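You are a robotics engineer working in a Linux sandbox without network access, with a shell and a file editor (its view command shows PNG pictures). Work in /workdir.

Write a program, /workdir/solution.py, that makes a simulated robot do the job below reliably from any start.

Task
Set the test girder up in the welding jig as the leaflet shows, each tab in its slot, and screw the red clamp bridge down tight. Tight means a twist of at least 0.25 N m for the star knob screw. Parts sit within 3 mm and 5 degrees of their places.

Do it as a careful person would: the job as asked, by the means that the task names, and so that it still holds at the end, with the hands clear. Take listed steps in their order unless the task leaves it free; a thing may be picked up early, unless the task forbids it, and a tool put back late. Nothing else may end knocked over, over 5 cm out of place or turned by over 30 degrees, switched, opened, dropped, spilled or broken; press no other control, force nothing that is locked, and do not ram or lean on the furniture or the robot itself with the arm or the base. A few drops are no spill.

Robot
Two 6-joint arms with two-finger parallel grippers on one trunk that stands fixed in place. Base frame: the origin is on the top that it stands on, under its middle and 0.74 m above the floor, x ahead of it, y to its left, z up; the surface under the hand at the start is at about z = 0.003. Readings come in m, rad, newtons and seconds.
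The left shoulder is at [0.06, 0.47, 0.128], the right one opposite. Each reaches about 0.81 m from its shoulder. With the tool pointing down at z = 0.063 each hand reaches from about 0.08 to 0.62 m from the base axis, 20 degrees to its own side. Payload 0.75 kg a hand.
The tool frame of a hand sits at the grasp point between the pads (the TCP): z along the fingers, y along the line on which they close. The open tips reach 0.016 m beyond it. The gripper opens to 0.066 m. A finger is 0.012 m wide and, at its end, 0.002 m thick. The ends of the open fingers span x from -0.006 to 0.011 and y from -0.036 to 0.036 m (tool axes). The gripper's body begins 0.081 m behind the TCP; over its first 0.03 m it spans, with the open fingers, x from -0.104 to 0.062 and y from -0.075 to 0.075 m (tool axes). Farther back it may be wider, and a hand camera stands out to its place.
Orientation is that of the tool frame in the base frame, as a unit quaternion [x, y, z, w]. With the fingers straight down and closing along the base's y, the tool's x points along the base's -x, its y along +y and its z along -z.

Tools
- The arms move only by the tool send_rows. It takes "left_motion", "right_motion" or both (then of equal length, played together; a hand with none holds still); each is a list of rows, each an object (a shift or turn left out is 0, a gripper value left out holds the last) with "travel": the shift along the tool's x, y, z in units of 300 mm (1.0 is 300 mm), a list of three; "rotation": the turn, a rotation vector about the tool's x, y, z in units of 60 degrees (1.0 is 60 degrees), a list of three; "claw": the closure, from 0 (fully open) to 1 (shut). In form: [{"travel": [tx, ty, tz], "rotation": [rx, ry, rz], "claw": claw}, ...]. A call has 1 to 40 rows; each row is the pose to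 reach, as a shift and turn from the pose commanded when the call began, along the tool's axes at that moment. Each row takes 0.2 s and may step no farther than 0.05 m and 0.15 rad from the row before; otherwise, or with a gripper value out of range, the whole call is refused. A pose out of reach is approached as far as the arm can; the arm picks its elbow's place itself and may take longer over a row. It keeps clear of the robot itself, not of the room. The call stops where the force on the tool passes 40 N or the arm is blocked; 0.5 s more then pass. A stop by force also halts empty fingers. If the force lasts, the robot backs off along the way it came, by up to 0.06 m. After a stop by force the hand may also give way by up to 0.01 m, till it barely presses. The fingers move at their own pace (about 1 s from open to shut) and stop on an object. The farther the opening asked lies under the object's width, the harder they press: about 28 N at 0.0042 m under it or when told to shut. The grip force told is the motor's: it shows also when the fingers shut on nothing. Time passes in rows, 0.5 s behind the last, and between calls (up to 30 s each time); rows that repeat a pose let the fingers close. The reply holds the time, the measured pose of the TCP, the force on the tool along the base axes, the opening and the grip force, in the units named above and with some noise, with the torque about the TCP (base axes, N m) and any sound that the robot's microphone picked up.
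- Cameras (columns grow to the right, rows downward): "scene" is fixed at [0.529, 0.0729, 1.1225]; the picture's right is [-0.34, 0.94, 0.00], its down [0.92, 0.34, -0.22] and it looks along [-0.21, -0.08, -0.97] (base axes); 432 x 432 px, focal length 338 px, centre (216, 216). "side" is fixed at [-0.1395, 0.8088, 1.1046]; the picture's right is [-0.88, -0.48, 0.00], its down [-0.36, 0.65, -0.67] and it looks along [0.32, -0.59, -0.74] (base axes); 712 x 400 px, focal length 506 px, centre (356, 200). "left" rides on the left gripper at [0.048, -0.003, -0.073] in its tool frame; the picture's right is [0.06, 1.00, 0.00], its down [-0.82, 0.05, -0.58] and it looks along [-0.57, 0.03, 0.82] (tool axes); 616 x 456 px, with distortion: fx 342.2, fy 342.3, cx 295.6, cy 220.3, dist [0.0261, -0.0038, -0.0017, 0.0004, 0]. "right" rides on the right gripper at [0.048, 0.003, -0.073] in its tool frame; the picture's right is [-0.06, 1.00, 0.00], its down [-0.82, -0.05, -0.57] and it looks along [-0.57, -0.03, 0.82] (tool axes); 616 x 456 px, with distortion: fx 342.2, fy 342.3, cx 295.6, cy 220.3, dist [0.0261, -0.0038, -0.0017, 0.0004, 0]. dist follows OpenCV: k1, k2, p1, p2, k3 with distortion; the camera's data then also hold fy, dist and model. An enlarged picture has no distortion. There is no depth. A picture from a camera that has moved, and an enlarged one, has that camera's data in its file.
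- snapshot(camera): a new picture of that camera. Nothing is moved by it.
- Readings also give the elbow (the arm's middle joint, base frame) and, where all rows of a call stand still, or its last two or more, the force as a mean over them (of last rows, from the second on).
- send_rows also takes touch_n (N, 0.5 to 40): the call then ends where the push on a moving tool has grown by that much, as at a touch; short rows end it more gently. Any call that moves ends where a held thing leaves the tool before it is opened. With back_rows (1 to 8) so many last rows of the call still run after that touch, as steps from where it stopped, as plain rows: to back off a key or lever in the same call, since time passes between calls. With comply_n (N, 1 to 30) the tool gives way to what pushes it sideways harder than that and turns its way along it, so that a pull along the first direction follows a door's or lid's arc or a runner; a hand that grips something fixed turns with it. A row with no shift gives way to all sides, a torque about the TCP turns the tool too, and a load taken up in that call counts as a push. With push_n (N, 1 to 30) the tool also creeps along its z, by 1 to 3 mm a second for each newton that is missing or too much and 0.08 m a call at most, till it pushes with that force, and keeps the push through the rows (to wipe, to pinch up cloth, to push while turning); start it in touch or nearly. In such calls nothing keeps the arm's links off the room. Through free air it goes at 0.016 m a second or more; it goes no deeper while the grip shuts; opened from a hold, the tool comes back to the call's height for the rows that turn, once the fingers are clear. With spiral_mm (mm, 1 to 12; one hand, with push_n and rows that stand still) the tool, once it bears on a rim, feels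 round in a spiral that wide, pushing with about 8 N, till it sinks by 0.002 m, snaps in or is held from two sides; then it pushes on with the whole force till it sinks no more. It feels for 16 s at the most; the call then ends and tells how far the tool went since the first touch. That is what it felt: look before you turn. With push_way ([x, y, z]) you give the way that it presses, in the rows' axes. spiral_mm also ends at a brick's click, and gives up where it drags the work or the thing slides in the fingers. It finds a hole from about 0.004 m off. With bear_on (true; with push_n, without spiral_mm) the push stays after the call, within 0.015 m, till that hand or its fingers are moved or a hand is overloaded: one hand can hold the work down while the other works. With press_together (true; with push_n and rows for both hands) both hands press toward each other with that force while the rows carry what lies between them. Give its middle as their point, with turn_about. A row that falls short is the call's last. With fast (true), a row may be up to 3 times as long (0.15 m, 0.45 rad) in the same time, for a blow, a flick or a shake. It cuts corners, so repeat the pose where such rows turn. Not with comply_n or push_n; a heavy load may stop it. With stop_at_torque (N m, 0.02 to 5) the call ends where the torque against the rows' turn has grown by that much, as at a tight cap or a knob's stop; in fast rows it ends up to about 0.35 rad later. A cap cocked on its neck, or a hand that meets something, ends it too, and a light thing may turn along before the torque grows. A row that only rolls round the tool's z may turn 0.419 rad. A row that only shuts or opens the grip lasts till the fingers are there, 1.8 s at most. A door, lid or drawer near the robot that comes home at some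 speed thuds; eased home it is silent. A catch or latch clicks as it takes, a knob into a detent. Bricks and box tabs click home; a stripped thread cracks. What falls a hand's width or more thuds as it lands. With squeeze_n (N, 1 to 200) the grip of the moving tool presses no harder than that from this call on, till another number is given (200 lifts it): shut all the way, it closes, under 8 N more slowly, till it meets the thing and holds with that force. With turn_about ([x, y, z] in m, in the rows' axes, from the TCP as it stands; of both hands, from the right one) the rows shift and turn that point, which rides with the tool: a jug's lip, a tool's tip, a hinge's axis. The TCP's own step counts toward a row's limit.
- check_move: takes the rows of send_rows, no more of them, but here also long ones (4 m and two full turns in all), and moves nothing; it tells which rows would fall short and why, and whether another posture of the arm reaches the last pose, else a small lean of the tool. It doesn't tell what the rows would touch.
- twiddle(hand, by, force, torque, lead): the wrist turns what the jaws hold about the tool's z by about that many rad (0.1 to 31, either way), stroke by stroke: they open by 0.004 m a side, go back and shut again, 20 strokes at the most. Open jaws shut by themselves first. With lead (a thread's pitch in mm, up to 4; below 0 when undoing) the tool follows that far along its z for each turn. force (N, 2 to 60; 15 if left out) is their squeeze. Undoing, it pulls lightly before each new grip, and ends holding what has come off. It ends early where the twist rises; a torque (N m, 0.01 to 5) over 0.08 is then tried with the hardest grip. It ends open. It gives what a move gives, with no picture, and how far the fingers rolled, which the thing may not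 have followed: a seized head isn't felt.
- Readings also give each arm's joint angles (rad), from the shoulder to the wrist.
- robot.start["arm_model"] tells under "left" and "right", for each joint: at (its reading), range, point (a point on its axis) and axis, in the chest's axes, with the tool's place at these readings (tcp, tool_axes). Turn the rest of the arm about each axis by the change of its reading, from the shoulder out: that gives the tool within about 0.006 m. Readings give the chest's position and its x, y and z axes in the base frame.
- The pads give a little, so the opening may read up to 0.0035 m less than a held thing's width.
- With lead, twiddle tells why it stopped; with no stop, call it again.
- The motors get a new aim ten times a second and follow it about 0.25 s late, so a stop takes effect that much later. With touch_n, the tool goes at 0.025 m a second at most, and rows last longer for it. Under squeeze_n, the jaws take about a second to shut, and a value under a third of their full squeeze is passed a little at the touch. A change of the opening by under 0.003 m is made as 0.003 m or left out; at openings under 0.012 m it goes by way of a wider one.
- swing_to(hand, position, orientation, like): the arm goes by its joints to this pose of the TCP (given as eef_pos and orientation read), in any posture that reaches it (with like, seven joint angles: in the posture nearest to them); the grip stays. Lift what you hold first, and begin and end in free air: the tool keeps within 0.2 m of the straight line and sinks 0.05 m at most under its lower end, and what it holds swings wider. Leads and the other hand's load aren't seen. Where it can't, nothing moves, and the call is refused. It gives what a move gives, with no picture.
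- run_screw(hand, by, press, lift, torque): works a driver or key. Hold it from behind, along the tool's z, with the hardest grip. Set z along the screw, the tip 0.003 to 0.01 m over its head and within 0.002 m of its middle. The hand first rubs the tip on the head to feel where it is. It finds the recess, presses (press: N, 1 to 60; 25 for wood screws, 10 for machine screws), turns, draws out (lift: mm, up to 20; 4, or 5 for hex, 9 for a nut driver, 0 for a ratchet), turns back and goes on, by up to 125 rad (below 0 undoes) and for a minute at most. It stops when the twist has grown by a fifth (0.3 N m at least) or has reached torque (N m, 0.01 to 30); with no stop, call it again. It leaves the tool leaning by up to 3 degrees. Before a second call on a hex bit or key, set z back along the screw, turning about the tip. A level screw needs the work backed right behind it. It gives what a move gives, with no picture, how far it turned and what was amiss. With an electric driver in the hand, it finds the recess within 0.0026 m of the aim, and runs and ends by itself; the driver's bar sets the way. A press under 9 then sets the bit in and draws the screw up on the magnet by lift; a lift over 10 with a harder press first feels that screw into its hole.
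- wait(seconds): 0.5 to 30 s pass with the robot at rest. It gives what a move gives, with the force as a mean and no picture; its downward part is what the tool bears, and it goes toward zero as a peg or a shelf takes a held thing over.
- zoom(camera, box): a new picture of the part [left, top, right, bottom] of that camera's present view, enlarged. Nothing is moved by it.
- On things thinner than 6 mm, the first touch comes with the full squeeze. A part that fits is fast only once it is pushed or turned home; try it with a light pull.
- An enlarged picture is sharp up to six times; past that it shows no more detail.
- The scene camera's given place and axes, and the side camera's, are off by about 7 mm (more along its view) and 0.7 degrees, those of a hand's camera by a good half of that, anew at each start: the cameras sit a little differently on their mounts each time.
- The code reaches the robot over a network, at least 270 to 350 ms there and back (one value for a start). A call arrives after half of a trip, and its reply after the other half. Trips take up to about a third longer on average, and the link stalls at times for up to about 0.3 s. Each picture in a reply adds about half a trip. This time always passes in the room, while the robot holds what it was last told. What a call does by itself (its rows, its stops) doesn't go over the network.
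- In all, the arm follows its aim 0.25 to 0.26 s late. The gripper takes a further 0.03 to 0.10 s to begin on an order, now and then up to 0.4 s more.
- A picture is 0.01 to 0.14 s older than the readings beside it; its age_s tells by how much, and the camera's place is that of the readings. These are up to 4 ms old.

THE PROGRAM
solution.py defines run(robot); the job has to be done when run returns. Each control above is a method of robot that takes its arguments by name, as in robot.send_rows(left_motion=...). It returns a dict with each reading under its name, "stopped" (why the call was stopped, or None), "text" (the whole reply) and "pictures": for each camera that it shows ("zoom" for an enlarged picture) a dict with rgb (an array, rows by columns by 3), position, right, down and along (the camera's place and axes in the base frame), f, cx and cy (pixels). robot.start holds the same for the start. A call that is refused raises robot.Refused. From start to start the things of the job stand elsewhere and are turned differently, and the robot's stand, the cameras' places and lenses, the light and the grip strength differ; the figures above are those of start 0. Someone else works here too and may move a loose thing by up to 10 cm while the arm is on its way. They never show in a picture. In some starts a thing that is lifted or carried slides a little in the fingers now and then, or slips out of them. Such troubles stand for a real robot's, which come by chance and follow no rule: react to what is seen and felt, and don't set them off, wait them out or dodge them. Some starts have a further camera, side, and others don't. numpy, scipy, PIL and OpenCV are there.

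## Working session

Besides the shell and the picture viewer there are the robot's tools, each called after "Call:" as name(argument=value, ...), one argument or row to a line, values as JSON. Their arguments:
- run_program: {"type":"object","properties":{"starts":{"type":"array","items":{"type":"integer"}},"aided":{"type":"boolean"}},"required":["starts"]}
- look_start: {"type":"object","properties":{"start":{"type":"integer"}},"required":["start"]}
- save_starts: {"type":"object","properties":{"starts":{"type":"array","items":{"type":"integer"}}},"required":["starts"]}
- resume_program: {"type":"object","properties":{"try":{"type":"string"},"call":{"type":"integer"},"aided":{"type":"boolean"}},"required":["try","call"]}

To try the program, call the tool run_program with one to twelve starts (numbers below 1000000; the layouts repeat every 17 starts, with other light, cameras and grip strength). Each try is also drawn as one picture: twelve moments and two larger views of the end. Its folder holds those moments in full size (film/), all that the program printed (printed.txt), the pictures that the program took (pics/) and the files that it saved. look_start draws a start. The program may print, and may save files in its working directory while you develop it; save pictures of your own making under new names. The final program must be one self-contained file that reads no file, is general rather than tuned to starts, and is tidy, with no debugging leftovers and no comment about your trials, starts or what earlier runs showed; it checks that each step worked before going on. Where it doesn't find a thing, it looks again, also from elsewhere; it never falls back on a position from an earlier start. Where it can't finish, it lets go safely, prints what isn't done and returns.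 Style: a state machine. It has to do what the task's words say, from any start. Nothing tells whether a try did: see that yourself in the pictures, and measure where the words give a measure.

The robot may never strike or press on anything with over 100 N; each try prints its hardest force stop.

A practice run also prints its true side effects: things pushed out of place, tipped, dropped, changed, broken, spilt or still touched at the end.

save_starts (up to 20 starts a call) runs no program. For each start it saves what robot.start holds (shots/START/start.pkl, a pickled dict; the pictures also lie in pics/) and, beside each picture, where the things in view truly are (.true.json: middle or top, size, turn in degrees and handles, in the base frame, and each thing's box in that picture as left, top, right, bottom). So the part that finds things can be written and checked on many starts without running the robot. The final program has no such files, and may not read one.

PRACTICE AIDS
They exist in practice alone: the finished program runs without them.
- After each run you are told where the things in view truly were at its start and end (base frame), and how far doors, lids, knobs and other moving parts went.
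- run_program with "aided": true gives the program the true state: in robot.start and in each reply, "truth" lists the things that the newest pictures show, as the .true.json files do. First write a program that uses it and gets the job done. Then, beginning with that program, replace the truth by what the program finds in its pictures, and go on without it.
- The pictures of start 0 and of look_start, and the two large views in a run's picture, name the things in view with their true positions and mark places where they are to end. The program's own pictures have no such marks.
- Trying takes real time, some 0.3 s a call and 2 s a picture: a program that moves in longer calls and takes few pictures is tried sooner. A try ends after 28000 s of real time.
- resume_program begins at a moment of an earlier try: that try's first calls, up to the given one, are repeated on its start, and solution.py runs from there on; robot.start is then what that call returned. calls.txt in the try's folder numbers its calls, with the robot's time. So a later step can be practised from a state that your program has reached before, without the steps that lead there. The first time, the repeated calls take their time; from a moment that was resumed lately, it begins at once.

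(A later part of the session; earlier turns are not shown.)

```bash
cd /workdir; cat src/f_world.py
```

```text
from e_arm import *  # dev

# ---------------------------------------------------------------- what is known of the table

NEEDED = {DISC: 6, STUD: 1, BOTTOM_FLANGE: 1, WEB: 1, STIFFENER: 4, END_PLATE: 2, TOP_FLANGE: 1, BRIDGE: 1, SCREW: 2}
TABLE, TABLE_RADIUS, TABLE_SIDE = np.array([0.3, 0.0, 0.0]), 0.85, 0.62
UPRIGHT_PLATES = (WEB, STIFFENER, END_PLATE)
LIKELY_JOINTLY, LIKELY, SURE = 0.33, 0.4, 0.56
SCREW_STANDS = 103


class Part(Body):
    """A part with the covariance of its pose; `seat` is its place in the jig once it sits there.

    It is `doubtful` as long as it has only been made out poorly, or in an odd pose.
    """

    def __init__(self, kind, at, cov):
        super().__init__(kind.shape, at, kind.name)
        self.kind, self.cov, self.seat, self.failures, self.doubtful = kind, cov, None, [], False

    @property
    def spot(self):
        return apply(self.pose, self.kind.spot)

    def twin_near(self, at):
        return self.kind.twin_near(self.pose, at)

    def spinless(self, cov):
        """A covariance without the turn that leaves a round part as it is, but for that of its lobes."""
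        axis = np.r_[0, 0, 0, self.pose[:3, 2]] * self.kind.round
        keep = np.eye(6) - np.outer(axis, axis)
        return keep @ cov @ keep + np.outer(axis, axis) * (self.kind.spin / 2) ** 2

    def loose(self, shift, turn):
        return self.spinless(spread(shift, turn))

    def near(self, cov, odds=0):
        """A guess at its pose: a pose, a covariance about the spot and the logarithm of the odds against it."""
        return self.pose, cov, odds

    def wobble(self, at, lean=0.0):
        """The covariance, about the spot, of the play that the part has in its seat."""
        lean = lean or (0.8 if self.kind in UPRIGHT_PLATES else 0.1)
        play = spread((0.6, 0.6, 0.15), (lean, lean / 3, 0.4), at[:3, :3])
        return self.spinless(repivot(play, at[:3, 3], apply(at, self.kind.spot)))

    def stands(self, at):
        """Guesses at how it stands in a seat: squarely, or, for a plate, tipped to either side."""
        tips = [at @ pose(turn=tipped(X, lean)) for lean in (-10, 10) if self.kind in UPRIGHT_PLATES]
        return [(at, self.wobble(at), 0)] + [(tip, self.wobble(tip, 2.5), 6) for tip in tips]

    @property
    def leans(self):
        return bool(self.seat) and angle(self.pose[:3, 2], Z) > 1 * DEG


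class Gate:
    """A shift from a seat at which a part is lined up to within `play`; a seated part may `guide` it."""

    def __init__(self, shift, play, guide=None):
        self.shift, self.play, self.guide = np.array(shift, float) * MM, play * MM, guide


class Seat:
    """A place for a part on a body, or on the table, with the gates on the way in."""

    def __init__(self, kind, on, local, gates=(), cost=0.0):
        self.kind, self.on, self.local, self.gates, self.cost = kind, on, local, gates, cost

    @property
    def pose(self):
        return self.local if self.on is None else self.on.pose @ self.local


OVER_HOLE, OVER_SLOT = Gate((0, 0, 25), 0.8), Gate((0, 0, 10), 0.6, BOTTOM_FLANGE)


def leaflet_steps(jig):
    """The seats of each step of the leaflet."""
    return [[Seat(DISC, jig, at(*hole), [OVER_HOLE]) for hole in DISC_HOLES],
            [Seat(STUD, jig, at(*STUD_HOLE), [OVER_HOLE])],
            [Seat(BOTTOM_FLANGE, jig, at(), [Gate((0, 0, 20), 1.2)])],
            [Seat(WEB, jig, at(z=6, turn=ALONG), [OVER_SLOT])],
            [Seat(STIFFENER, jig, at(x, y, 6), [Gate((x, 0, 14), 4), Gate((x / 4, 0, 11), 1.5, BOTTOM_FLANGE),
                                                Gate((x / 40, 0, 10), 0.6, BOTTOM_FLANGE)])
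             for x, y, *_ in STIFFENER_SLOTS],
            [Seat(END_PLATE, jig, at(x, y, 6), [Gate((0, y / 18, 24), 2.5), OVER_SLOT]) for x, y, *_ in END_SLOTS],
            [Seat(TOP_FLANGE, jig, at(z=66), [Gate((0, 0, 10), 0.6, WEB)])],
            [Seat(BRIDGE, jig, at(), [Gate((0, 0, 11), 0.7, TOP_FLANGE)])],
            [Seat(SCREW, jig, at(x, y, 94), [Gate((0, 0, 93), 0.8, BRIDGE), Gate((0, 0, 7), 0.8)]) for x, y in INSERTS]]


def slid_to(level, at):
    """A level pose, shifted and turned in its plane to come nearest to another one."""
    return nudged(level, gap(level, at) * (1, 1, 0, 0, 0, 1))


def along_ray(eye, point, size):
    ray = np.r_[unit(point - eye) * size * MM, 0, 0, 0]
    return np.outer(ray, ray)


def levelled(at, eye, middle, height):
    """A fixture's pose slid along the line of sight through its middle to the height, and set level."""
    point = apply(at, middle)
    point = eye + (point - eye) * (height + middle[2] - eye[2]) / (point[2] - eye[2])
    return yawed(point, math.atan2(at[1, 0], at[0, 0])) @ pose(-middle)


class World:
    """The fixtures and the parts. The jig fixes the frame: it is taken to stand level where it was first seen."""

    def __init__(self, feet):
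        self.pole = Body(POLE, np.eye(4))
        self.stand = [self.pole] + feet
        self.jig = self.rack = self.block = self.leaflet = None
        self.parts, self.steps = [], []

    @property
    def fixtures(self):
        return [body for body in (self.jig, self.rack, self.block) if body]

    def bodies(self, *without):
        known = self.fixtures + [self.leaflet] * bool(self.leaflet) + self.stand + self.parts
        return [body for body in known if body not in without]

    def missing(self, kind):
        return NEEDED[kind] - sum(part.kind is kind for part in self.parts)

    def find_jig(self, view):
        pairs = ring_pairs(view)
        if pairs:
            model, seen = (p[:, :2] @ (1, 1j) for p in (pairs[0], view.on_level(pairs[1], JIG_TOP)))
            turn = np.angle(np.vdot(model - model.mean(), seen - seen.mean()))
            place = seen.mean() - np.exp(1j * turn) * model.mean()
            self.jig = Body(JIG, yawed((place.real, place.imag, JIG_TOP), turn), "jig")
            self.steps = leaflet_steps(self.jig)

    def anchor(self, view, fixture):
        """Correct a view's pose and covariance by a fixture and what sits in it; returns whether that worked."""
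        bodies = [fixture] + [p for p in self.parts if p.seat and p.kind is not SCREW and fixture is self.jig]
        fit = align([view], bodies, self.bodies(*bodies), fixture.middle, view.doubt_at(fixture.middle))
        if fit.amount < 12 or fit.support < 0.3:
            return False
        view.pose = fit.unmoved(view.pose)
        view.cov = repivot(fit.cov, fit.pivot, view.eye)
        return True

    def track(self, views, part, *guesses):
        """Fit a part to views from the likeliest of some guesses.

        Returns whether the views bear it out, or None where they show too little of it.
        """
        others = self.bodies(part)
        taken = [explained(view, others) for view in views]
        guesses = [(at @ spin, cov, odds + 2 * bool(spin[0, 1])) for at, cov, odds in guesses for spin in part.kind.spins]
        fits = [(align(views, [Body(part.shape, at)], others, apply(at, part.kind.spot), cov, taken), at, odds)
                for at, cov, odds in guesses]
        if fits[0][0].extent < 12:
            return None
        fit, at, _ = max(fits, key=lambda entry: entry[0].merit - entry[2])
        if fit.support < 0.38:
            return False
        part.pose, part.cov = fit.moved(at), fit.cov + part.loose(0.15, 0.3)
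        if len(views) == 1:
            part.cov += along_ray(views[0].eye, part.spot, 8 * norm(part.spot - views[0].eye))
        return True

    def check_seated(self, views, *kinds):
        """Measure how the seated parts of some kinds lie within their play, and whether a plate has tipped."""
        for part in [part for kind in kinds for part in self.seated(kind)]:
            square = slid_to(part.seat.pose, part.pose)
            guesses = [part.near(part.wobble(part.pose, 2.5))] * part.leans + part.stands(square)
            if self.track(views, part, *guesses) and angle(part.pose[:3, 2], Z) < 4 * DEG:
                part.pose = slid_to(square, part.pose)

    def find_fixtures(self, view):
        self.block = self.block or self.find_fixture(view, BLOCK, "block", (-110, -40, 26), WOOD, 0.25)
        self.leaflet = self.leaflet or self.find_fixture(view, LEAFLET, "leaflet", (9, -90, 16), BLACK, 0.3, 1.0)
        if not self.rack:
            self.rack = self.find_fixture(view, RACK, "rack", (50, 100, 10), WOOD, 0.15)
            self.parts += [Part(kind, self.rack.pose @ place, None) for kind, place in RACK_PLACES if self.rack]

    def find_missing(self, view, centre=TABLE, radius=TABLE_RADIUS):
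        for kind in (BRIDGE, STUD, DISC, SCREW, BOTTOM_FLANGE, TOP_FLANGE, WEB, END_PLATE, STIFFENER):
            if self.missing(kind) and (self.rack or kind.shape.paint != PLAIN):
                self.parts += self.find([view], kind, centre, radius)

    def find_fixture(self, view, shape, name, spot, paint, least, swing=math.pi):
        spot, others = np.array(spot) * MM, self.bodies()
        rests, best = [(yawed((0, 0, 0), -swing) @ pose(-spot * (1, 1, 0)), 2 * swing)], (least, None)
        for guess in hunt(view, shape, spot, rests, TABLE, TABLE_RADIUS, others, paint, most=6):
            body = Body(shape, guess)
            cov = spread((4, 4, 1), (0.5, 0.5, 2)) + along_ray(view.eye, body.middle, 6)
            fit = align([view], [body], others, body.middle, cov)
            body = Body(shape, levelled(fit.moved(guess), view.eye, spot, 0), name)
            if fit.support > best[0] and fit.amount > 25 and room([body], self.fixtures, 0) > -5 * MM:
                best = (fit.support, body)
        return best[1]

    def sockets(self, kind):
        """The poses of a part that stands in a hole."""
        jig = [self.jig.pose @ at(*hole) for hole in JIG_HOLES]
        block = [[self.block.pose @ at(*hole) for hole in holes] if self.block else []
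                 for holes in (BLOCK_HOLES, SCREW_HOLES)]
        if kind not in (DISC, STUD, SCREW):
            return [self.rack.pose @ place for owner, place in RACK_PLACES if owner is kind and self.rack]
        if kind is SCREW:
            return [hole @ at(z=SCREW_STANDS - hole[2, 3] / MM) for hole in block[1]] + [
                hole @ at(z=SCREW_STANDS - 30) for hole in jig]
        return jig + block[0]

    def berths(self, part, toward, least=20 * MM):
        """Free places where a part can wait on its way toward a point, the cheapest first."""
        kind, seats = part.kind, []
        if kind in (DISC, STUD):
            seats += [Seat(kind, self.jig, at(*hole), [OVER_HOLE]) for hole in JIG_HOLES]
            seats += [Seat(kind, self.block, at(*hole), [OVER_HOLE]) for hole in BLOCK_HOLES if self.block]
        elif kind is SCREW and self.block:
            seats += [Seat(kind, self.block, at(x, y, SCREW_STANDS), [Gate((0, 0, 44), 0.8)]) for x, y, _ in SCREW_HOLES]
        elif kind is BRIDGE and self.block:
            seats += [Seat(kind, self.block, at(x, y, z, ALONG), cost=1.5) for x, z in ((-5, 46), (-170, 26))
                      for y in (-60, -90)]
        elif self.rack:
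            places = [place for owner, place in RACK_PLACES if owner is kind]
            places += [at(159, y, 10, ALONG) for y in (-45, 45) if kind is STIFFENER]
            seats += [Seat(kind, self.rack, place, [Gate((0, 0, 20), 0.6)]) for place in places]
        others = [other for other in self.parts if other is not part]
        seats = [seat for seat in seats if all(Body(kind.shape, seat.pose).distance(o, 5 * MM) > 4 * MM for o in others)]
        rng, obstacles, spots = np.random.default_rng(len(part.failures)), self.bodies(part), []
        rests = [rest for rest, _ in kind.rests if kind is BRIDGE or len(kind.rests) == 1 or rest[2, 2] < 0.9]
        for _ in range(600):
            place = (rng.uniform(0.1, 0.5), rng.uniform(-0.42, 0.42) * rng.choice((0.3, 1)), 0)
            spot = yawed(place, rng.uniform(0, 2 * math.pi)) @ rests[max(0, rng.integers(-2, len(rests)))]
            if len(spots) < 60 and room([Body(kind.shape, shifted(spot, Z * 20 * MM))], obstacles, 19 * MM) > 18 * MM \
                    and all(Body(kind.shape, spot).distance(o, 19 * MM) > 18 * MM for o in obstacles):
                spots.append(Seat(kind, None, spot, cost=1.5 if spot[2, 2] > -0.9 else 6))
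        for seat in seats + spots:
            seat.cost += norm(seat.pose[:3, 3] - toward) + norm(seat.pose[:3, 3] - part.place)
        return sorted((seat for seat in seats + spots if norm(seat.pose[:3, 3] - part.place) >= least),
                      key=lambda seat: seat.cost)

    def open_seats(self):
        """The empty seats of the leaflet's first step that is not done."""
        taken = [part.seat for part in self.parts]
        return next(filter(None, ([seat for seat in step if seat not in taken] for step in self.steps)), [])

    def seated(self, kind):
        return [part for part in self.parts if part.seat and part.kind is kind]

    def guided(self, seat, guide):
        """A seat's pose, moved as far as the seated part of the guiding kind is off its own seat."""
        for part in self.seated(guide):
            return slid_to(seat.pose, slid_to(part.seat.pose, part.pose) @ inv(part.seat.pose) @ seat.pose)
        return seat.pose

    def claim(self, part):
        """Count a part as seated if it sits in an open seat; a plate may be tipped there."""
        for seat in self.open_seats():
            if seat.kind is part.kind and not part.seat:
                home = self.guided(seat, seat.gates[-1].guide)
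                at = part.twin_near(home)
                step = gap(np.eye(4), inv(home) @ at)
                tipped_over = part.kind in UPRIGHT_PLATES and 4 * DEG < abs(step[3]) < 16 * DEG
                if norm(step[:2]) < 2.3 * MM and abs(step[2]) < 2.3 * MM and norm(step[3 + tipped_over:]) < 4.2 * DEG:
                    part.seat, part.pose = seat, at if tipped_over else slid_to(home, at)
        return bool(part.seat)

    def settle(self, part, eye):
        """Slide a part along the line of sight until it lies on whatever is under it."""
        ray = (eye - part.spot) / (eye[2] - part.spot[2])
        part.pose = shifted(part.pose, -ray * part.bottom)
        for _ in range(40):
            if room([part], self.fixtures, 0) > -3.5 * MM:
                break
            part.pose = shifted(part.pose, ray * 2 * MM)

    def guesses(self, view, kind, centre, radius, most):
        """Poses that a part may have by one view, each with whether it would stand in a hole."""
        others, levels = self.bodies(), (0, 0.028) if view.near else (0,)
        lying = hunt(view, kind.shape, kind.spot, kind.rests, centre, radius, others, levels=levels, most=9 + 3 * most)
        leaning = hunt(view, kind.shape, kind.spot, kind.propped, centre, radius, others, levels=levels[-1:], most=8)
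        guesses = [(guess, False) for guess in lying + leaning if abs(guess[1, 3] - self.jig.place[1]) < TABLE_SIDE]
        for socket in self.sockets(kind):
            colours = view.colours(view.project(apply(socket, kind.shape.filling)))
            if norm((socket[:3, 3] - centre)[:2]) < radius and view.shows(kind.shape.paint, colours).mean() > 0.35:
                guesses += [(socket @ spin, True) for spin in kind.spins]
        return guesses

    def find(self, views, kind, centre=TABLE, radius=TABLE_RADIUS, most=None):
        """Parts of a kind that some views show near a place and that are not known yet, the surest first."""
        others, most, several = self.bodies(), most or self.missing(kind), len(views) > 1
        taken, scored = [explained(view, others) for view in views], []

        def lay(part, seen, shift, turn, depth=0):
            part.cov = part.loose(shift, turn) + along_ray(seen[0].eye, part.spot, depth)
            fit = align(seen, [part], others, part.spot, part.cov)
            part.pose = fit.moved(part.pose)
            return fit

        for view in views:
            for guess, standing in self.guesses(view, kind, centre, radius, most):
                part = Part(kind, guess, None)
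                play = (2, 4 if kind is SCREW else 1) if standing else (3, (5, 5, 7), 10)
                fit = lay(part, [view], *play)
                if several and fit.support > 0.3:
                    lay(part, sorted(views, key=lambda each: each is not view), *(play if standing else (1, 6, 12)))
                usual = standing or (kind.shape.paint != PLAIN and np.allclose(guess[2, :3], kind.rests[0][0][2, :3]))
                merit = credit(views, part, others, taken) * (1 + 0.1 * usual - 0.02 * fit.strain * (not several))
                part.doubtful = not several and (merit < SURE or not usual)
                if not standing and not view.near:
                    self.settle(part, view.eye)
                scored.append((merit, part))
        scored.sort(key=lambda entry: -entry[0])
        for (_, part), turn in itertools.product(scored[:4 * several], [np.eye(4), *kind.lookalikes]):
            part = Part(kind, part.pose @ turn, None)
            lay(part, views, 2, 4)
            scored.append((credit(views, part, others, taken), part))
        found = []
        for merit, part in sorted(scored, key=lambda entry: -entry[0]):
            if merit < (LIKELY_JOINTLY if several else LIKELY) or len(found) == most:
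                break
            sight = unit(part.spot - views[0].eye)
            if all((several or norm(np.cross(sight, other.spot - views[0].eye)) > 16 * MM)
                   and part.distance(other, 0) > -5 * MM and norm(part.spot - other.spot) > 5 * MM
                   for other in found + self.parts):
                part.merit = merit  # dev
                found.append(part)
        return found

    def refind(self, views, part, *radii):
        """Look for a known part anew, farther and farther round where it was; returns whether it is found."""
        self.parts.remove(part)
        found = next(filter(None, (self.find(views, part.kind, part.spot, radius, 1) for radius in radii)), None)
        self.parts.append(part)
        if found:
            part.pose, part.cov = found[0].pose, found[0].cov
            self.follow(views, part, part.near(part.cov))
        return bool(found)

    def review(self, view, part):
        """Find a part again in a near view, and correct its neighbours; returns whether it is there."""
        resting = spread((2, 2, 0.7), (1.5, 1.5, 3))
        for other in self.parts:
            if other is not part and not other.seat and other.distance(part, 0.08) < 0.08:
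                self.follow([view], other, other.near(resting if other.shape.paint == PLAIN else other.loose(2, 3)))
        if part.shape.paint == PLAIN:
            return self.follow([view], part, part.near(resting), part.near(part.loose(3, 4), 5))
        return self.refind([view], part, 0.03, 0.15)

    def follow(self, views, part, *guesses):
        """Track a loose part; where it lies on the bare table, that tells how far off it is."""
        seen = self.track(views, part, *guesses)
        if seen and abs(part.bottom) < 7 * MM and all(part.distance(body, 3 * MM) == 3 * MM for body in self.fixtures):
            self.settle(part, views[0].eye)
        return seen
```

```bash
cd /workdir; cat src/g_plan.py
```

```text
from f_world import *  # dev

# ---------------------------------------------------------------- ways through the air

LEVERS = np.array([0.7, 0.7, 0.5, 0.25, 0.3, 0.15])
CRUISE = 70 * MM


def clearance(arm, q, obstacles, most, width=None):
    """How far an arm with what it holds is from the obstacles and from itself, up to `most`."""
    *hand, forearm, upper = arm.bodies(q, width)
    hand += [Body(arm.load.shape, hand[-1].pose @ arm.hold)] if arm.load else []
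    most = room([forearm, upper], [body for body in obstacles if body is not arm.foot], most)
    return room(hand, obstacles + [upper], most)


def route(arm, goal, obstacles, keep):
    """Joint waypoints to the goal that stay `keep` from the obstacles, less near both ends; None if none is found."""
    def height(q):
        tool = arm.tool(q)
        return min(tool[2, 3] - 16 * MM, Body(arm.load.shape, tool @ arm.hold).bottom if arm.load else 1)

    ends = np.array([(clearance(arm, q, obstacles, keep), height(q)) for q in (arm.q, goal)])
    if ends[1, 0] < 2 * MM:
        return None

    def spare(q):
        away = np.linalg.norm((q - np.array([arm.q, goal])) * LEVERS, axis=1)
        needed, floor = np.minimum((ends - 3 * MM + 0.15 * away[:, None]).min(0), (keep, CRUISE))
        return min(clearance(arm, q, obstacles, needed + 50 * MM) - needed, height(q) - floor)

    def free(a, b):
        share, length = 0.0, np.abs(b - a) @ LEVERS + 1e-9
        while share < 1:
            left = spare(a + (b - a) * share)
            if left < 0:
                return False
            share += (left + 8 * MM) / length
        return True

    def raised(q, by):
        return q - np.array([0, by, 0, 0, -by * (q[4] < 1.5), 0])

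    rng, known = np.random.default_rng(0), {}
    nodes = [arm.q, goal]
    fresh = [raised(q, by) for q in (arm.q, goal, (arm.q + goal) / 2) for by in (0.12, 0.3, 0.55)]
    fresh += [arm.solve(arm.tool(q) @ pose(-Z * back)) for q in (arm.q, goal) for back in (0.05, 0.12)]
    for _ in range(4):
        nodes += [q for q in fresh if q is not None and arm.margin(q) > 0.03 and spare(q) > 0]
        scaled = np.array(nodes) * LEVERS
        lengths = np.linalg.norm(scaled[:, None] - scaled, axis=2) + 0.04
        for _ in range(60):
            for (i, j), is_free in known.items():
                lengths[i, j] = lengths[j, i] = lengths[i, j] * is_free
            before = dijkstra(lengths, indices=1, return_predecessors=True)[1]
            if before[0] < 0:
                break
            path = [0]
            while path[-1] != 1:
                path.append(before[path[-1]])
            for leg in zip(path, path[1:]):
                if leg not in known:
                    known[leg] = free(nodes[leg[0]], nodes[leg[1]])
                if not known[leg]:
                    break
            else:
                return [nodes[i] for i in path[1:]]
        fresh = [raised(arm.q + (goal - arm.q) * rng.random(), 0.6 * rng.random()) + rng.normal(size=6) * 0.3
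                 for _ in range(20)]
    return None


# ---------------------------------------------------------------- places to look from

def outlooks(arm, target, distances, elevations, rolls=(0, 180)):
    """Joint readings at which the hand's camera has the target between and beyond the fingers."""
    out = []
    for distance, elevation, azimuth, roll in itertools.product(distances, elevations, range(0, 360, 20), rolls):
        turn = rot(Z * azimuth * DEG) @ rot(Y * (90 + elevation) * DEG)
        eye = target - turn[:, 2] * distance
        turn = turn @ rot(Z * roll * DEG) @ rot(Y * 24 * DEG)
        q = arm.solve(pose(eye - turn @ arm.eye[:3, 3], turn), 0.12, False)
        if q is not None and abs(q[3]) < 2:
            out.append(q)
    return out


def vantage(arm, options, merit, subject, obstacles, keep, hiders=None):
    """Of the options with room for the arm, the best by its merit times the share of the subject in sight."""
    best, lens = (0, None), arm.lens
    for bound, q in sorted(((merit(q), q) for q in options), key=lambda entry: -entry[0]):
        if bound <= best[0]:
            break
        if clearance(arm, q, obstacles, keep, OPEN) >= keep:
            lens.pose = arm.camera(q)
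            lens.blind = arm.fingers(lens.pose @ inv(arm.eye), OPEN)
            points = edge_rows(lens, [subject])[:, :3]
            points = points[::len(points) // 60 + 1]
            share = lens.sees(points, obstacles if hiders is None else hiders).mean()
            best = max(best, (bound * min(1.0, share / 0.75) ** 2, q), key=lambda entry: entry[0])
    return best[1]


# ---------------------------------------------------------------- picking and placing

# The bridge may be taken a little askew where there is no other way; it comes square as the fingers close.
SKEWS = [nudged(np.eye(4), np.r_[0, 0, 0, X * skew * DEG], PINCH / 2) for skew in (0, -7, 7, -13, 13)]


class Stance:
    """One arm at a part with one grip: how wide it opens, how far it backs off and how far it lifts."""

    def __init__(self, arm, grip, local, at, q, cost):
        self.arm, self.grip, self.local, self.at, self.tool, self.q = arm, grip, local, at, at @ local, q
        stretch, upward_gaze = max(0.0, 1.25 - q[2]), max(0.0, self.tool[2, :3] @ arm.eye[:3, 2] + 0.55)
        self.cost = (cost + grip.cost / 2 + 0.05 / arm.margin(q) + 0.2 * q[3] ** 2 + 0.03 * q[5] ** 2
                     + 10 * stretch ** 2 + 3 * upward_gaze)
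        self.opening = self.back = self.rise = None

    def vet(self, body, obstacles, slack):
        """Work out the ways in and out; returns what tight room adds to the cost, or None where there is none."""
        arm, tool, width = self.arm, self.tool, self.grip.width
        if room(arm.fingers(tool, width), obstacles, 0) < -slack or not self.arm_fits(tool, obstacles + [body]):
            return None
        for play in np.array([9, 6, 4, 2.5]) * MM:
            self.opening = min(OPEN, width + 2 * play)
            self.back = not arm.guarded(self.q, self.opening) and self.way_out(body, obstacles, slack, play / 3)
            if self.back:
                break
        else:
            return None
        for self.rise in np.arange(20, 150, 10) * MM:
            lifted = shifted(tool, Z * self.rise)
            fingers = arm.fingers(lifted, width)
            if room(fingers, obstacles, 2 * MM) < 2 * MM - slack or not self.arm_fits(lifted, obstacles):
                return None
            if room(fingers + [Body(body.shape, shifted(body.pose, Z * self.rise))], obstacles, 13 * MM) > 12 * MM:
                return (9 * MM / play - 1) * 0.6
        return None

    def arm_fits(self, tool, obstacles):
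        q = self.arm.solve(tool, min(0.04, self.arm.margin(self.q) / 2), False)
        if q is None or np.abs(q - self.q).max() > 1 or self.arm.guarded(q, self.grip.width):
            return False
        palm, *limbs = self.arm.links(q)[1]
        return (room([palm], obstacles + limbs[1:], 8 * MM) >= 8 * MM
                and room(limbs, [body for body in obstacles if body is not self.arm.foot], 12 * MM) >= 12 * MM)

    def way_out(self, body, obstacles, slack, needed):
        """How far the open hand backs off till it is well clear, or None."""
        for back in np.array([0, 8, 18, 30, 45, 60, 80, 100]) * MM:
            tool = self.tool @ pose(-Z * back)
            free = room(self.arm.fingers(shifted(tool, Z * (3 * MM + slack)), self.opening), obstacles, 16 * MM)
            own = room(self.arm.fingers(tool, self.opening), [body], 16 * MM) if back else 0
            if free < needed or own < 0 or (back > 40 * MM and not self.arm_fits(tool, obstacles + [body])):
                return None
            if back > 40 * MM and min(free, own) > 15 * MM:
                return back
        return None


class Site:
    """A pose of a part, with the stances for it; they are vetted only when they are asked for.

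    Stances are chosen with room to spare, which a `lenient` site does not ask for.
    """

    def __init__(self, kind, at, holds, obstacles, seat, lenient):
        self.body, self.obstacles, self.seat = Body(kind.shape, at), obstacles, seat
        self.slack, margin = (4 * MM, 0.025) if lenient else (0.3 * MM, 0.06)
        self.options, self.vetted = {}, {}
        skews = SKEWS if kind is BRIDGE and not seat else SKEWS[:1]
        for arm, grip in holds:
            stances = []
            for twin, skew in itertools.product(kind.twins, skews):
                local = twin @ grip.tool @ skew
                tool = at @ local
                q = arm.solve(tool, margin, False) if tool[2, 2] < 0.1 + 0.1 * lenient else None
                if q is not None:
                    stances.append(Stance(arm, grip, local, at, q, 14 * abs(skew[1, 2])))
            if stances:
                self.options[arm, grip] = sorted(stances, key=lambda stance: stance.cost)

    def stance(self, hold):
        if hold not in self.vetted:
            best = None
            for stance in self.options.get(hold, ()):
                if best and stance.cost >= best.cost:
                    break
                extra = stance.vet(self.body, self.obstacles, self.slack)
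                if extra is not None:
                    stance.cost += extra
                    best = stance if not best or stance.cost < best.cost else best
            self.vetted[hold] = best
        return self.vetted[hold]

    def shortlist(self, arm):
        """A few of an arm's best stances."""
        holds = sorted((hold for hold in self.options if hold[0] is arm), key=lambda hold: self.options[hold][0].cost)
        return list(itertools.islice(filter(None, map(self.stance, holds)), 8))


class Move:
    """One carrying of a part to a seat; `cost` includes the moves that have to follow.

    It has no stance to `place` the part as long as that has yet to be handed over.
    """

    def __init__(self, part, pick, place, seat, cost):
        self.part, self.pick, self.place, self.seat, self.cost = part, pick, place, seat, cost


def cheapest_move(part, start, end, limit=math.inf):
    """The cheapest move between two sites, or None where there is none under the limit."""
    best = None
    bounds = {hold: start.options[hold][0].cost + end.options[hold][0].cost + part.failures.count(hold)
              for hold in start.options if hold in end.options}
    for hold in sorted(bounds, key=bounds.get):
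        if bounds[hold] >= limit:
            break
        if end.stance(hold) and start.stance(hold):
            cost = start.stance(hold).cost + end.stance(hold).cost + part.failures.count(hold)
            if cost < limit:
                best, limit = Move(part, start.stance(hold), end.stance(hold), end.seat, cost), cost
    return best


# ---------------------------------------------------------------- from hand to hand

HANDOVER, HANDOVER_BACK = 6, 70 * MM


def handover_opening(grip):
    return min(OPEN, grip.width + 13 * MM)


def finger_gap(*grips):
    """How near the fingers of two hands at one part come while either opens and backs off; 0 if a palm is in the way."""
    least = 9 * MM
    for back, (still, moving) in itertools.product(np.array([0, 0.2, 0.4, 0.7, 1]) * HANDOVER_BACK, (grips, grips[::-1])):
        tools = shifted(still.tool, Z), shifted(moving.tool, Z) @ pose(-Z * back)
        fingers = Arm.fingers(tools[0], still.width), Arm.fingers(tools[1], handover_opening(moving))
        least = room(*fingers, least)
        palms = [Body(PALM, tool) for tool in tools]
        if least < 3 * MM or room(palms[:1], palms[1:] + fingers[1], 12 * MM) < 12 * MM:
            return 0.0
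    return least


@functools.cache
def beside(kind, giver, taker):
    """The cost and the tool's pose on the part with which a second grip best joins the first one, or None."""
    best = (math.inf, None)
    tools = [twin @ taker.tool for twin in kind.twins]
    spreads = np.array([angle(giver.tool[:3, 2], tool[:3, 2]) for tool in tools]) / DEG
    costs = ((spreads - 115) / 60) ** 2
    for i in np.argsort(costs):
        least = spreads[i] > 60 and costs[i] < best[0] - 0.2 and finger_gap(giver, Grip(tools[i], taker.width, 0))
        if least:
            best = min(best, (costs[i] + (9 * MM / least - 1), tools[i]), key=lambda entry: entry[0])
    return None if best[1] is None else best


class Handover:
    """The grip with which the other hand takes a part, and its stance at the seat unless it hands the part back."""

    def __init__(self, cost, grip, local, place):
        self.cost, self.grip, self.local, self.place = cost, grip, local, place


def cheapest_handover(part, arm, grip, places, limit=math.inf):
    """The first of one or two hand-overs that lead from an arm's grip to one of some stances, or None."""
    best = None
    square = [middle for middle in part.kind.grips if np.abs(middle.tool[:3, 2]).max() > 0.999]
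    for place in sorted(places, key=lambda place: place.cost + HANDOVER * (place.arm is arm)):
        for grips in [[middle, place.grip] for middle in square] if place.arm is arm else [[place.grip]]:
            cost = place.cost + sum(HANDOVER + each.cost / 2 for each in grips)
            cost += sum(failed is grips[0] for _, failed in part.failures)
            for giver, taker in zip([grip] + grips, grips):
                cost += (cost < limit and beside(part.kind, giver, taker) or [math.inf])[0]
            if cost < limit:
                local = beside(part.kind, grip, grips[0])[1]
                best, limit = Handover(cost, grips[0], local, None if place.arm is arm else place), cost
    return best


# ---------------------------------------------------------------- the next move

class Planner:
    """Chooses the next move: straight to a seat, by way of a berth or the other hand, or to get a thing out of the way."""

    RELAY = 4

    def __init__(self, world, arms):
        self.world, self.arms = world, arms

    def site(self, part, seat=None, without=(), holds=None, lenient=False):
        """Where a part lies, or a seat for it; it has no stances while a loose thing is in the part's own way."""
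        at, obstacles = seat.pose if seat else part.pose, self.world.bodies(part, *without)
        loose = [other for other in self.world.parts if not other.seat and other in obstacles]
        passage = [Body(part.shape, shifted(at, Z * height * MM)) for height in (0 if seat else 8, 16, 30)]
        if any(body.distance(other, 0) < (0 if seat else -2.5 * MM) for body in passage for other in loose):
            holds = []
        elif holds is None:
            arms = [arm for arm in self.arms if norm(at[:3, 3] - arm.chain.shoulder) < 0.85]
            holds = list(itertools.product(arms, part.kind.grips))
        return Site(part.kind, at, holds, obstacles, seat, lenient)

    def again(self, part, seat):
        start, end = self.site(part), self.site(part, seat)
        move = cheapest_move(part, start, end)
        return self.handed(part, start, end, move.cost if move else math.inf) or move

    def direct(self, parts, seats, without=()):
        best, ends = None, {}
        for part in parts:
            start = self.site(part, None, without)
            for seat in seats:
                near = norm(part.place - seat.pose[:3, 3]) < 0.15
                if near or seat not in ends:
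                    end = self.site(part, seat, without)
                    ends.update({} if near else {seat: end})
                best = cheapest_move(part, start, end if near else ends[seat], best.cost if best else math.inf) or best
        return best

    def handed(self, part, start, end, limit):
        """The cheapest move between two sites in which the part changes hands, or None."""
        best = None
        if limit > HANDOVER + 2:
            places = [place for arm in self.arms for place in end.shortlist(arm)]
            for pick in sorted((pick for arm in self.arms for pick in start.shortlist(arm)), key=lambda pick: pick.cost):
                cost = pick.cost + part.failures.count((pick.arm, pick.grip))
                onward = cheapest_handover(part, pick.arm, pick.grip, places, limit - cost)
                if onward:
                    limit = cost + onward.cost
                    best = Move(part, pick, None, end.seat, limit)
        return best

    def relayed(self, part, start, end, limit, without):
        """The first of two moves that bring a part from one site to another by way of a berth, or None."""
        best = None
        for berth in self.world.berths(part, end.body.place):
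            if berth.cost + self.RELAY + 1 > limit:
                break
            site = self.site(part, berth, without)
            spare = limit - berth.cost - self.RELAY
            last = cheapest_move(part, site, end, spare)
            first = last and cheapest_move(part, start, site, spare - last.cost)
            if first:
                first.cost += last.cost + berth.cost + self.RELAY
                best, limit = first, first.cost
        return best

    def toward(self, parts, seats, without=()):
        """The cheapest first move of one of the parts toward one of the seats."""
        best = self.direct(parts, seats, without)
        if best and best.cost < self.RELAY + 2:
            return best
        pairs = sorted(itertools.product(parts, seats), key=lambda pair: norm(pair[0].place - pair[1].pose[:3, 3]))
        for part, seat in pairs:
            start, end = self.site(part, None, without), self.site(part, seat, without)
            if any(map(start.stance, start.options)) and any(map(end.stance, end.options)):
                best = self.handed(part, start, end, best.cost if best else math.inf) or best
                best = self.relayed(part, start, end, best.cost if best else math.inf, without) or best
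                if best:
                    break
        return best

    def aside(self, part, holds=None):
        """The cheapest move of a part to a berth off the jig."""
        start, best = self.site(part, holds=holds), None
        for berth in self.world.berths(part, part.place):
            if berth.on is not self.world.jig and (not best or berth.cost < best.cost):
                move = cheapest_move(part, start, self.site(part, berth, holds=holds))
                if move:
                    move.cost += berth.cost
                    best = move if not best or move.cost < best.cost else best
        return best

    def held(self, arm, grip, seats):
        """The cheapest move of what an arm holds, as it now lies in the fingers, to one of the seats."""
        hold, best = (arm, Grip(inv(arm.hold), grip.width, 0)), None
        for seat in seats:
            if not best or seat.cost < best[0]:
                place = self.site(arm.load, seat, holds=[hold], lenient=True).stance(hold)
                if place and (not best or seat.cost + place.cost < best[0]):
                    best = (seat.cost + place.cost, place, seat)
        return best and best[1:]

    def meeting(self, giver, taker, grip, handover):
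        """The stances of the giver and the taker for a hand-over in free air, or None."""
        part, jig, obstacles = giver.load, self.world.jig, self.world.bodies(giver.load)
        hands = {giver: (grip, inv(giver.hold)), taker: (handover.grip, handover.local)}
        left, right = (hands[arm][1][:3, 2] for arm in self.arms)
        frame = axes_from(right - left, left + right + 1e-3 * handover.local[:3, 0])
        places = []
        for tilt, pitch, *place in itertools.product((0, -20, 20), (180, 150, 120), (0.16, 0.24, 0.32, 0.4),
                                                     (-0.2, -0.1, 0, 0.1, 0.2), (0.15, 0.21, 0.28)):
            turn = tipped(X, tilt) @ tipped(Y, pitch) @ frame.T
            beyond = jig.shape.distance(apply(inv(jig.pose), [(*place[:2], 0.015)]), 0.1)
            places.append((pose(place - turn @ part.kind.spot, turn), 5 * place[2] - 15 * beyond))
        options = []
        for at, cost in places:
            joints = [arm.solve(at @ local, 0.1) for arm, (_, local) in hands.items()]
            if all(q is not None for q in joints):
                pair = [Stance(arm, *hands[arm], at, q, cost) for arm, q in zip(hands, joints)]
                options.append((pair[0].cost + pair[1].cost - cost, pair))

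        def fits(stance, other):
            arm, there = stance.arm, other.arm.bodies(other.q)
            stance.opening, stance.back = handover_opening(stance.grip), HANDOVER_BACK
            backed = arm.solve(stance.tool @ pose(-Z * stance.back))
            return backed is not None and np.abs(backed - stance.q).max() < 0.8 and all(
                min(clearance(arm, q, obstacles, 30 * MM), room(arm.bodies(q)[3:], there, 30 * MM)) == 30 * MM
                for q in (stance.q, backed))

        options.sort(key=lambda option: option[0])
        return next((pair for _, pair in options if fits(*pair) and fits(*pair[::-1])), None)

    def next_move(self, seats):
        loose = [part for part in self.world.parts if not part.seat]
        parts = [part for part in loose if part.kind is seats[0].kind]
        alike = [part for part in self.world.parts if part.seat and part.kind is seats[0].kind]
        move = self.toward(parts, seats)
        if move:
            return move
        wanted = parts + [Body(seat.kind.shape, shifted(seat.pose, Z * 30 * MM)) for seat in seats]
        gaps = {other: min(other.distance(body, 0.1) for body in wanted + [self.world.jig] if body is not other)
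                for other in loose}
        for other in sorted(gaps, key=gaps.get)[:4]:
            if gaps[other] < 0.1 and self.toward([part for part in parts if part is not other], seats, [other]):
                move = self.aside(other)
                if move:
                    return move
        return self.direct([part for part in alike if self.toward(parts, [part.seat], [part])], seats)
```

```bash
cd /workdir; cat src/h_crew.py
```

```text
from g_plan import *  # dev

# ---------------------------------------------------------------- both arms in the room

CEILING = Body(boxes(((-300, 900), (-900, 900), (0, 130)), grain=400), np.eye(4))
PATCH = Shape(PLAIN, 10)
PATCH.box((-55, 55), (-55, 55), (20, 40))
PATCH.done(60)


class Crew:
    """Gets the arms about and looks at things."""

    def __init__(self, robot):
        self.robot = robot
        self.arms = [Arm(robot, hand) for hand in HANDS]
        self.world = World([arm.foot for arm in self.arms])
        self.scene = None

    def other(self, arm):
        return self.arms[arm is self.arms[0]]

    def obstacles(self, arm):
        return self.world.bodies(arm.load) + self.other(arm).bodies()

    def travel(self, arm, q):
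        """Bring an arm to joint readings; the other one goes to rest if it is in the way."""
        if np.abs(arm.q - q).max() < 0.02:
            return
        other = self.other(arm)
        keep = (25 if min(len(a.sightings) for a in self.arms) > 3 else 55) * MM
        path = route(arm, q, self.obstacles(arm), keep)
        if not path and not other.load and q is not arm.rest:
            self.travel(other, other.rest)
        path = path or route(arm, q, self.obstacles(arm), keep) or route(arm, q, self.obstacles(arm), keep / 2)
        if not path:
            raise Trouble(f"there is no free way for the {arm.hand} arm")
        arm.untrim()
        arm.follow(path, 0.03 if arm.load else 0.04)

    def make_way(self, arm, joints):
        """Send the other arm to rest if it is empty and near any of these postures."""
        other = self.other(arm)
        there = [body for q in joints for body in arm.bodies(q)]
        if not other.load and clearance(other, other.q, there, 45 * MM) < 45 * MM:
            self.travel(other, other.rest)

    def scene_view(self):
        """A sharp view of the whole table from the fixed camera, with the arms out of the way."""
        for arm in self.arms:
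            self.travel(arm, arm.rest)
        whole = self.robot.snapshot(camera="scene")["pictures"]["scene"]
        view, tiles = View(whole), []
        half = min(view.width, view.height) // 6
        for x, y in itertools.product((0.1, 0.45), (-0.55, -0.2, 0.15, 0.5)):
            centre = np.clip(view.project(np.array([x, y, 0.0])), half, (view.width - half, view.height - half))
            box = [int(v) for v in np.r_[centre - half, centre + half]]
            tiles.append(self.robot.zoom(camera="scene", box=box)["pictures"]["zoom"])
        self.scene = self.from_afar(mosaic(whole, tiles, 3))
        return self.scene

    def from_afar(self, view):
        view.cov = spread((7, 7, 12), 0.7, view.pose[:3, :3])
        view.blind = [body for arm in self.arms for body in arm.bodies()]
        return view

    def overviews(self):
        """Views of the whole table, from one camera after another."""
        yield self.scene_view()
        yield self.scene_view()
        if "side" in self.robot.start["pictures"]:
            yield self.from_afar(View(self.robot.snapshot(camera="side")["pictures"]["side"]))
        for arm in self.arms:
            q = arm.solve(pose((0.3, arm.side * 0.2, 0.38), rot(Y * 150 * DEG)))
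            if q is not None:
                self.travel(arm, q)
                yield arm.look()

    def sight(self, arm, target, size=None):
        """A hand's view, with its pose and the arm's model corrected by the fixture nearest to the target."""
        view = arm.look(target if size else None, size)
        view.blind += self.other(arm).bodies()
        world, below = self.world, [np.r_[target[:2], 5 * MM]]
        fixtures = sorted(world.fixtures, key=lambda body: body.shape.distance(apply(inv(body.pose), below), 1))
        if np.trace(view.cov[:3, :3]) > (8 * MM) ** 2:
            fixtures = fixtures[:1]
            self.place_by_rings(view)
        for fixture in fixtures:
            if world.anchor(view, fixture):
                if not arm.load:
                    arm.learn(view, view.cov + spread(0.8, 0.2) * (fixture is not world.jig))
                arm.trim(view)
                break
        if arm.load:
            arm.load.pose = view.pose @ inv(arm.eye) @ arm.hold
        return view

    def place_by_rings(self, view):
        jig = self.world.jig
        pairs = ring_pairs(view, jig.pose)
        if pairs:
            fit = fit_points(view, apply(jig.pose, pairs[0]), pairs[1], view.eye, view.cov)
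            view.pose, view.cov = fit.unmoved(view.pose), 4 * fit.cov + spread(1, 0.3)

    def look_at(self, arm, subject, merit, distances, elevations, obstacles=(), stay=True):
        """Bring a hand's camera to the best place from which it sees the subject; returns whether there is one."""
        options = outlooks(arm, subject.middle, distances, elevations) + [arm.q] * stay
        q = vantage(arm, options, merit, subject, self.obstacles(arm) + list(obstacles), 35 * MM)
        if q is not None:
            self.travel(arm, q)
            if arm.width < OPEN - 4 * MM:
                arm.spread_fingers(OPEN)
        return q is not None

    def nearest_arms(self, point):
        return sorted(self.arms, key=lambda arm: norm(point - arm.chain.shoulder))

    def surround(self, point):
        """Views of a place from three sides."""
        place, views = Body(PATCH, pose(point * (1, 1, 0))), []

        def merit(q):
            way = arm.camera(q)[:3, 3] - place.middle
            apart = min([angle(way, view.eye - place.middle) for view in views] + [1.0])
            return (apart > 0.4) * apart ** 3 * math.exp(-0.4 * norm((q - arm.q) * LEVERS) - 0.3 * abs(q[3]))

        for arm in np.repeat(self.nearest_arms(point), 3):
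            if len(views) < 3 and self.look_at(arm, place, merit, (0.27, 0.33), (40, 55), stay=False):
                views.append(self.sight(arm, place.middle, 0.25))
        return views

    def examine(self, part, pick=None):
        """Find a part again from near by, if possible near the stance that picks it; returns whether it is there."""
        arms = [pick.arm, self.other(pick.arm)] if pick else self.nearest_arms(part.spot)
        faces, seen = unit(1 / part.shape.half), False

        def merit(q):
            broadside = min(1.0, np.abs(unit(arm.camera(q)[:3, 3] - part.spot) @ part.pose[:3, :3]) @ faces / 0.5)
            effort = 0.7 * norm((q - near) * LEVERS) + 0.3 * abs(q[5] - near[5]) + 0.5 * abs(q[3])
            return broadside ** 2 * math.exp(-effort)

        for arm in () if part.doubtful and part.shape.paint == PLAIN else arms:
            near = pick.q if pick and arm is pick.arm else arm.q
            if self.look_at(arm, part, merit, (0.24, 0.3), (40, 55, 70)):
                seen = self.world.review(self.sight(arm, part.spot), part)
                break
        part.doubtful = False
        if not seen and not self.world.refind(self.surround(part.spot), part, 0.13):
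            self.world.parts.remove(part)
        return part in self.world.parts

    def settle_doubts(self):
        """Examine the doubtful parts; returns whether all of them were there."""
        return all([self.examine(part) for part in self.world.parts[:] if part.doubtful])

    def watch(self, arm, subject, postures):
        """Bring the other hand's camera to where it sees the subject from the side on which the fingers close."""
        observer, closing = self.other(arm), arm.tool(postures[0])[:3, 1]
        own = unit(subject.middle - arm.camera(postures[0])[:3, 3])

        def merit(q):
            ray = subject.middle - observer.camera(q)[:3, 3]
            aspect = 0.3 * norm(np.cross(own, unit(ray))) ** 2 + (closing @ unit(ray)) ** 2
            effort = 0.25 * norm((q - observer.q) * LEVERS) + 0.1 * abs(q[3]) + 0.15 * (q is not observer.q)
            return aspect / max(norm(ray), 0.26) * math.exp(-effort)

        self.look_at(observer, subject, merit, (0.26, 0.33, 0.42), (25, 38, 52),
                     [body for q in postures for body in arm.bodies(q)])

    def sweep(self, kinds, hint):
        """Search the table with the hands' cameras until no part of these kinds is missing, the likely places first."""
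        world = self.world
        across = world.jig.place[1] + np.arange(-0.55, 0.56, 0.05)
        cells = np.array(list(itertools.product(np.arange(0, 0.71, 0.05), across, [35 * MM])))
        weight = 1.0 + 4 * ~self.scene.sees(cells, world.bodies())
        for fixture in world.fixtures:
            weight += 3 * fixture.hides(self.scene.eye, cells * (1, 1, 0))
        for body in world.stand + [world.leaflet] * bool(world.leaflet):
            weight *= ~body.hides(body.middle + Z, cells * (1, 1, 0.3))
        if world.block:
            weight *= 1 + 4 * (np.linalg.norm(cells - world.block.middle, axis=1) < 0.4)
        if hint is not None:
            weight *= 1 + 50 * np.exp(-np.linalg.norm((cells - hint)[:, :2], axis=1) / 0.08)
        apart = np.linalg.norm(cells[:, None] - cells, axis=2)
        while weight.any() and any(map(world.missing, kinds)):
            cell = (np.exp(-(apart / 0.09) ** 2) @ weight * (weight > 0)).argmax()
            for arm in self.nearest_arms(cells[cell]):
                if self.look_at(arm, Body(DISC.shape, pose(cells[cell])),
                                lambda q: math.exp(-0.5 * norm((q - arm.q) * LEVERS) - 0.5 * abs(q[3])),
                                (0.3, 0.36), (50, 70), stay=False):
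                    view = self.sight(arm, cells[cell])
                    world.find_missing(view, cells[cell], 0.22)
                    weight[view.sees(cells, world.bodies()) & (apart[cell] < 0.17)] = 0
                    break
            weight[apart[cell] < 0.06] = 0

    def calibrate(self, arm):
        """Learn an arm's faults from views of the jig, each taken where its camera's pose is least known."""
        for width in (12 * MM, 36 * MM, OPEN):
            arm.spread_fingers(width)
            arm.learn_fingers(arm.look())
        jig, views = self.world.jig, []
        options = outlooks(arm, jig.place, (0.27, 0.36), (45, 65, 85), (0, 60, 120, 180, 240, 300))
        options = [q for q in options if room(arm.bodies(q)[:3], [CEILING], 30 * MM) >= 30 * MM]
        noise = np.linalg.inv(spread(1, 0.3))

        def merit(q):
            if not arm.sightings:
                return math.exp(-abs(q[3]) - 0.2 * abs(q[5])) * arm.camera(q)[2, 3]
            return np.linalg.slogdet(np.eye(6) + arm.doubt(q) @ noise)[1] * math.exp(-0.1 * norm((q - arm.q) * LEVERS))

        for _ in range(12):
            q = vantage(arm, options, merit, jig, self.obstacles(arm), 60 * MM)
            if q is None or len(arm.sightings) >= 6:
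                break
            options = [option for option in options if np.abs(option - q).max() > 0.25]
            self.travel(arm, q)
            known = len(arm.sightings)
            view = self.sight(arm, jig.place)
            views += [view] * (len(arm.sightings) > known)
        if len(views) < 4:
            raise Trouble(f"the {arm.hand} camera does not make out the jig")
        return views
```

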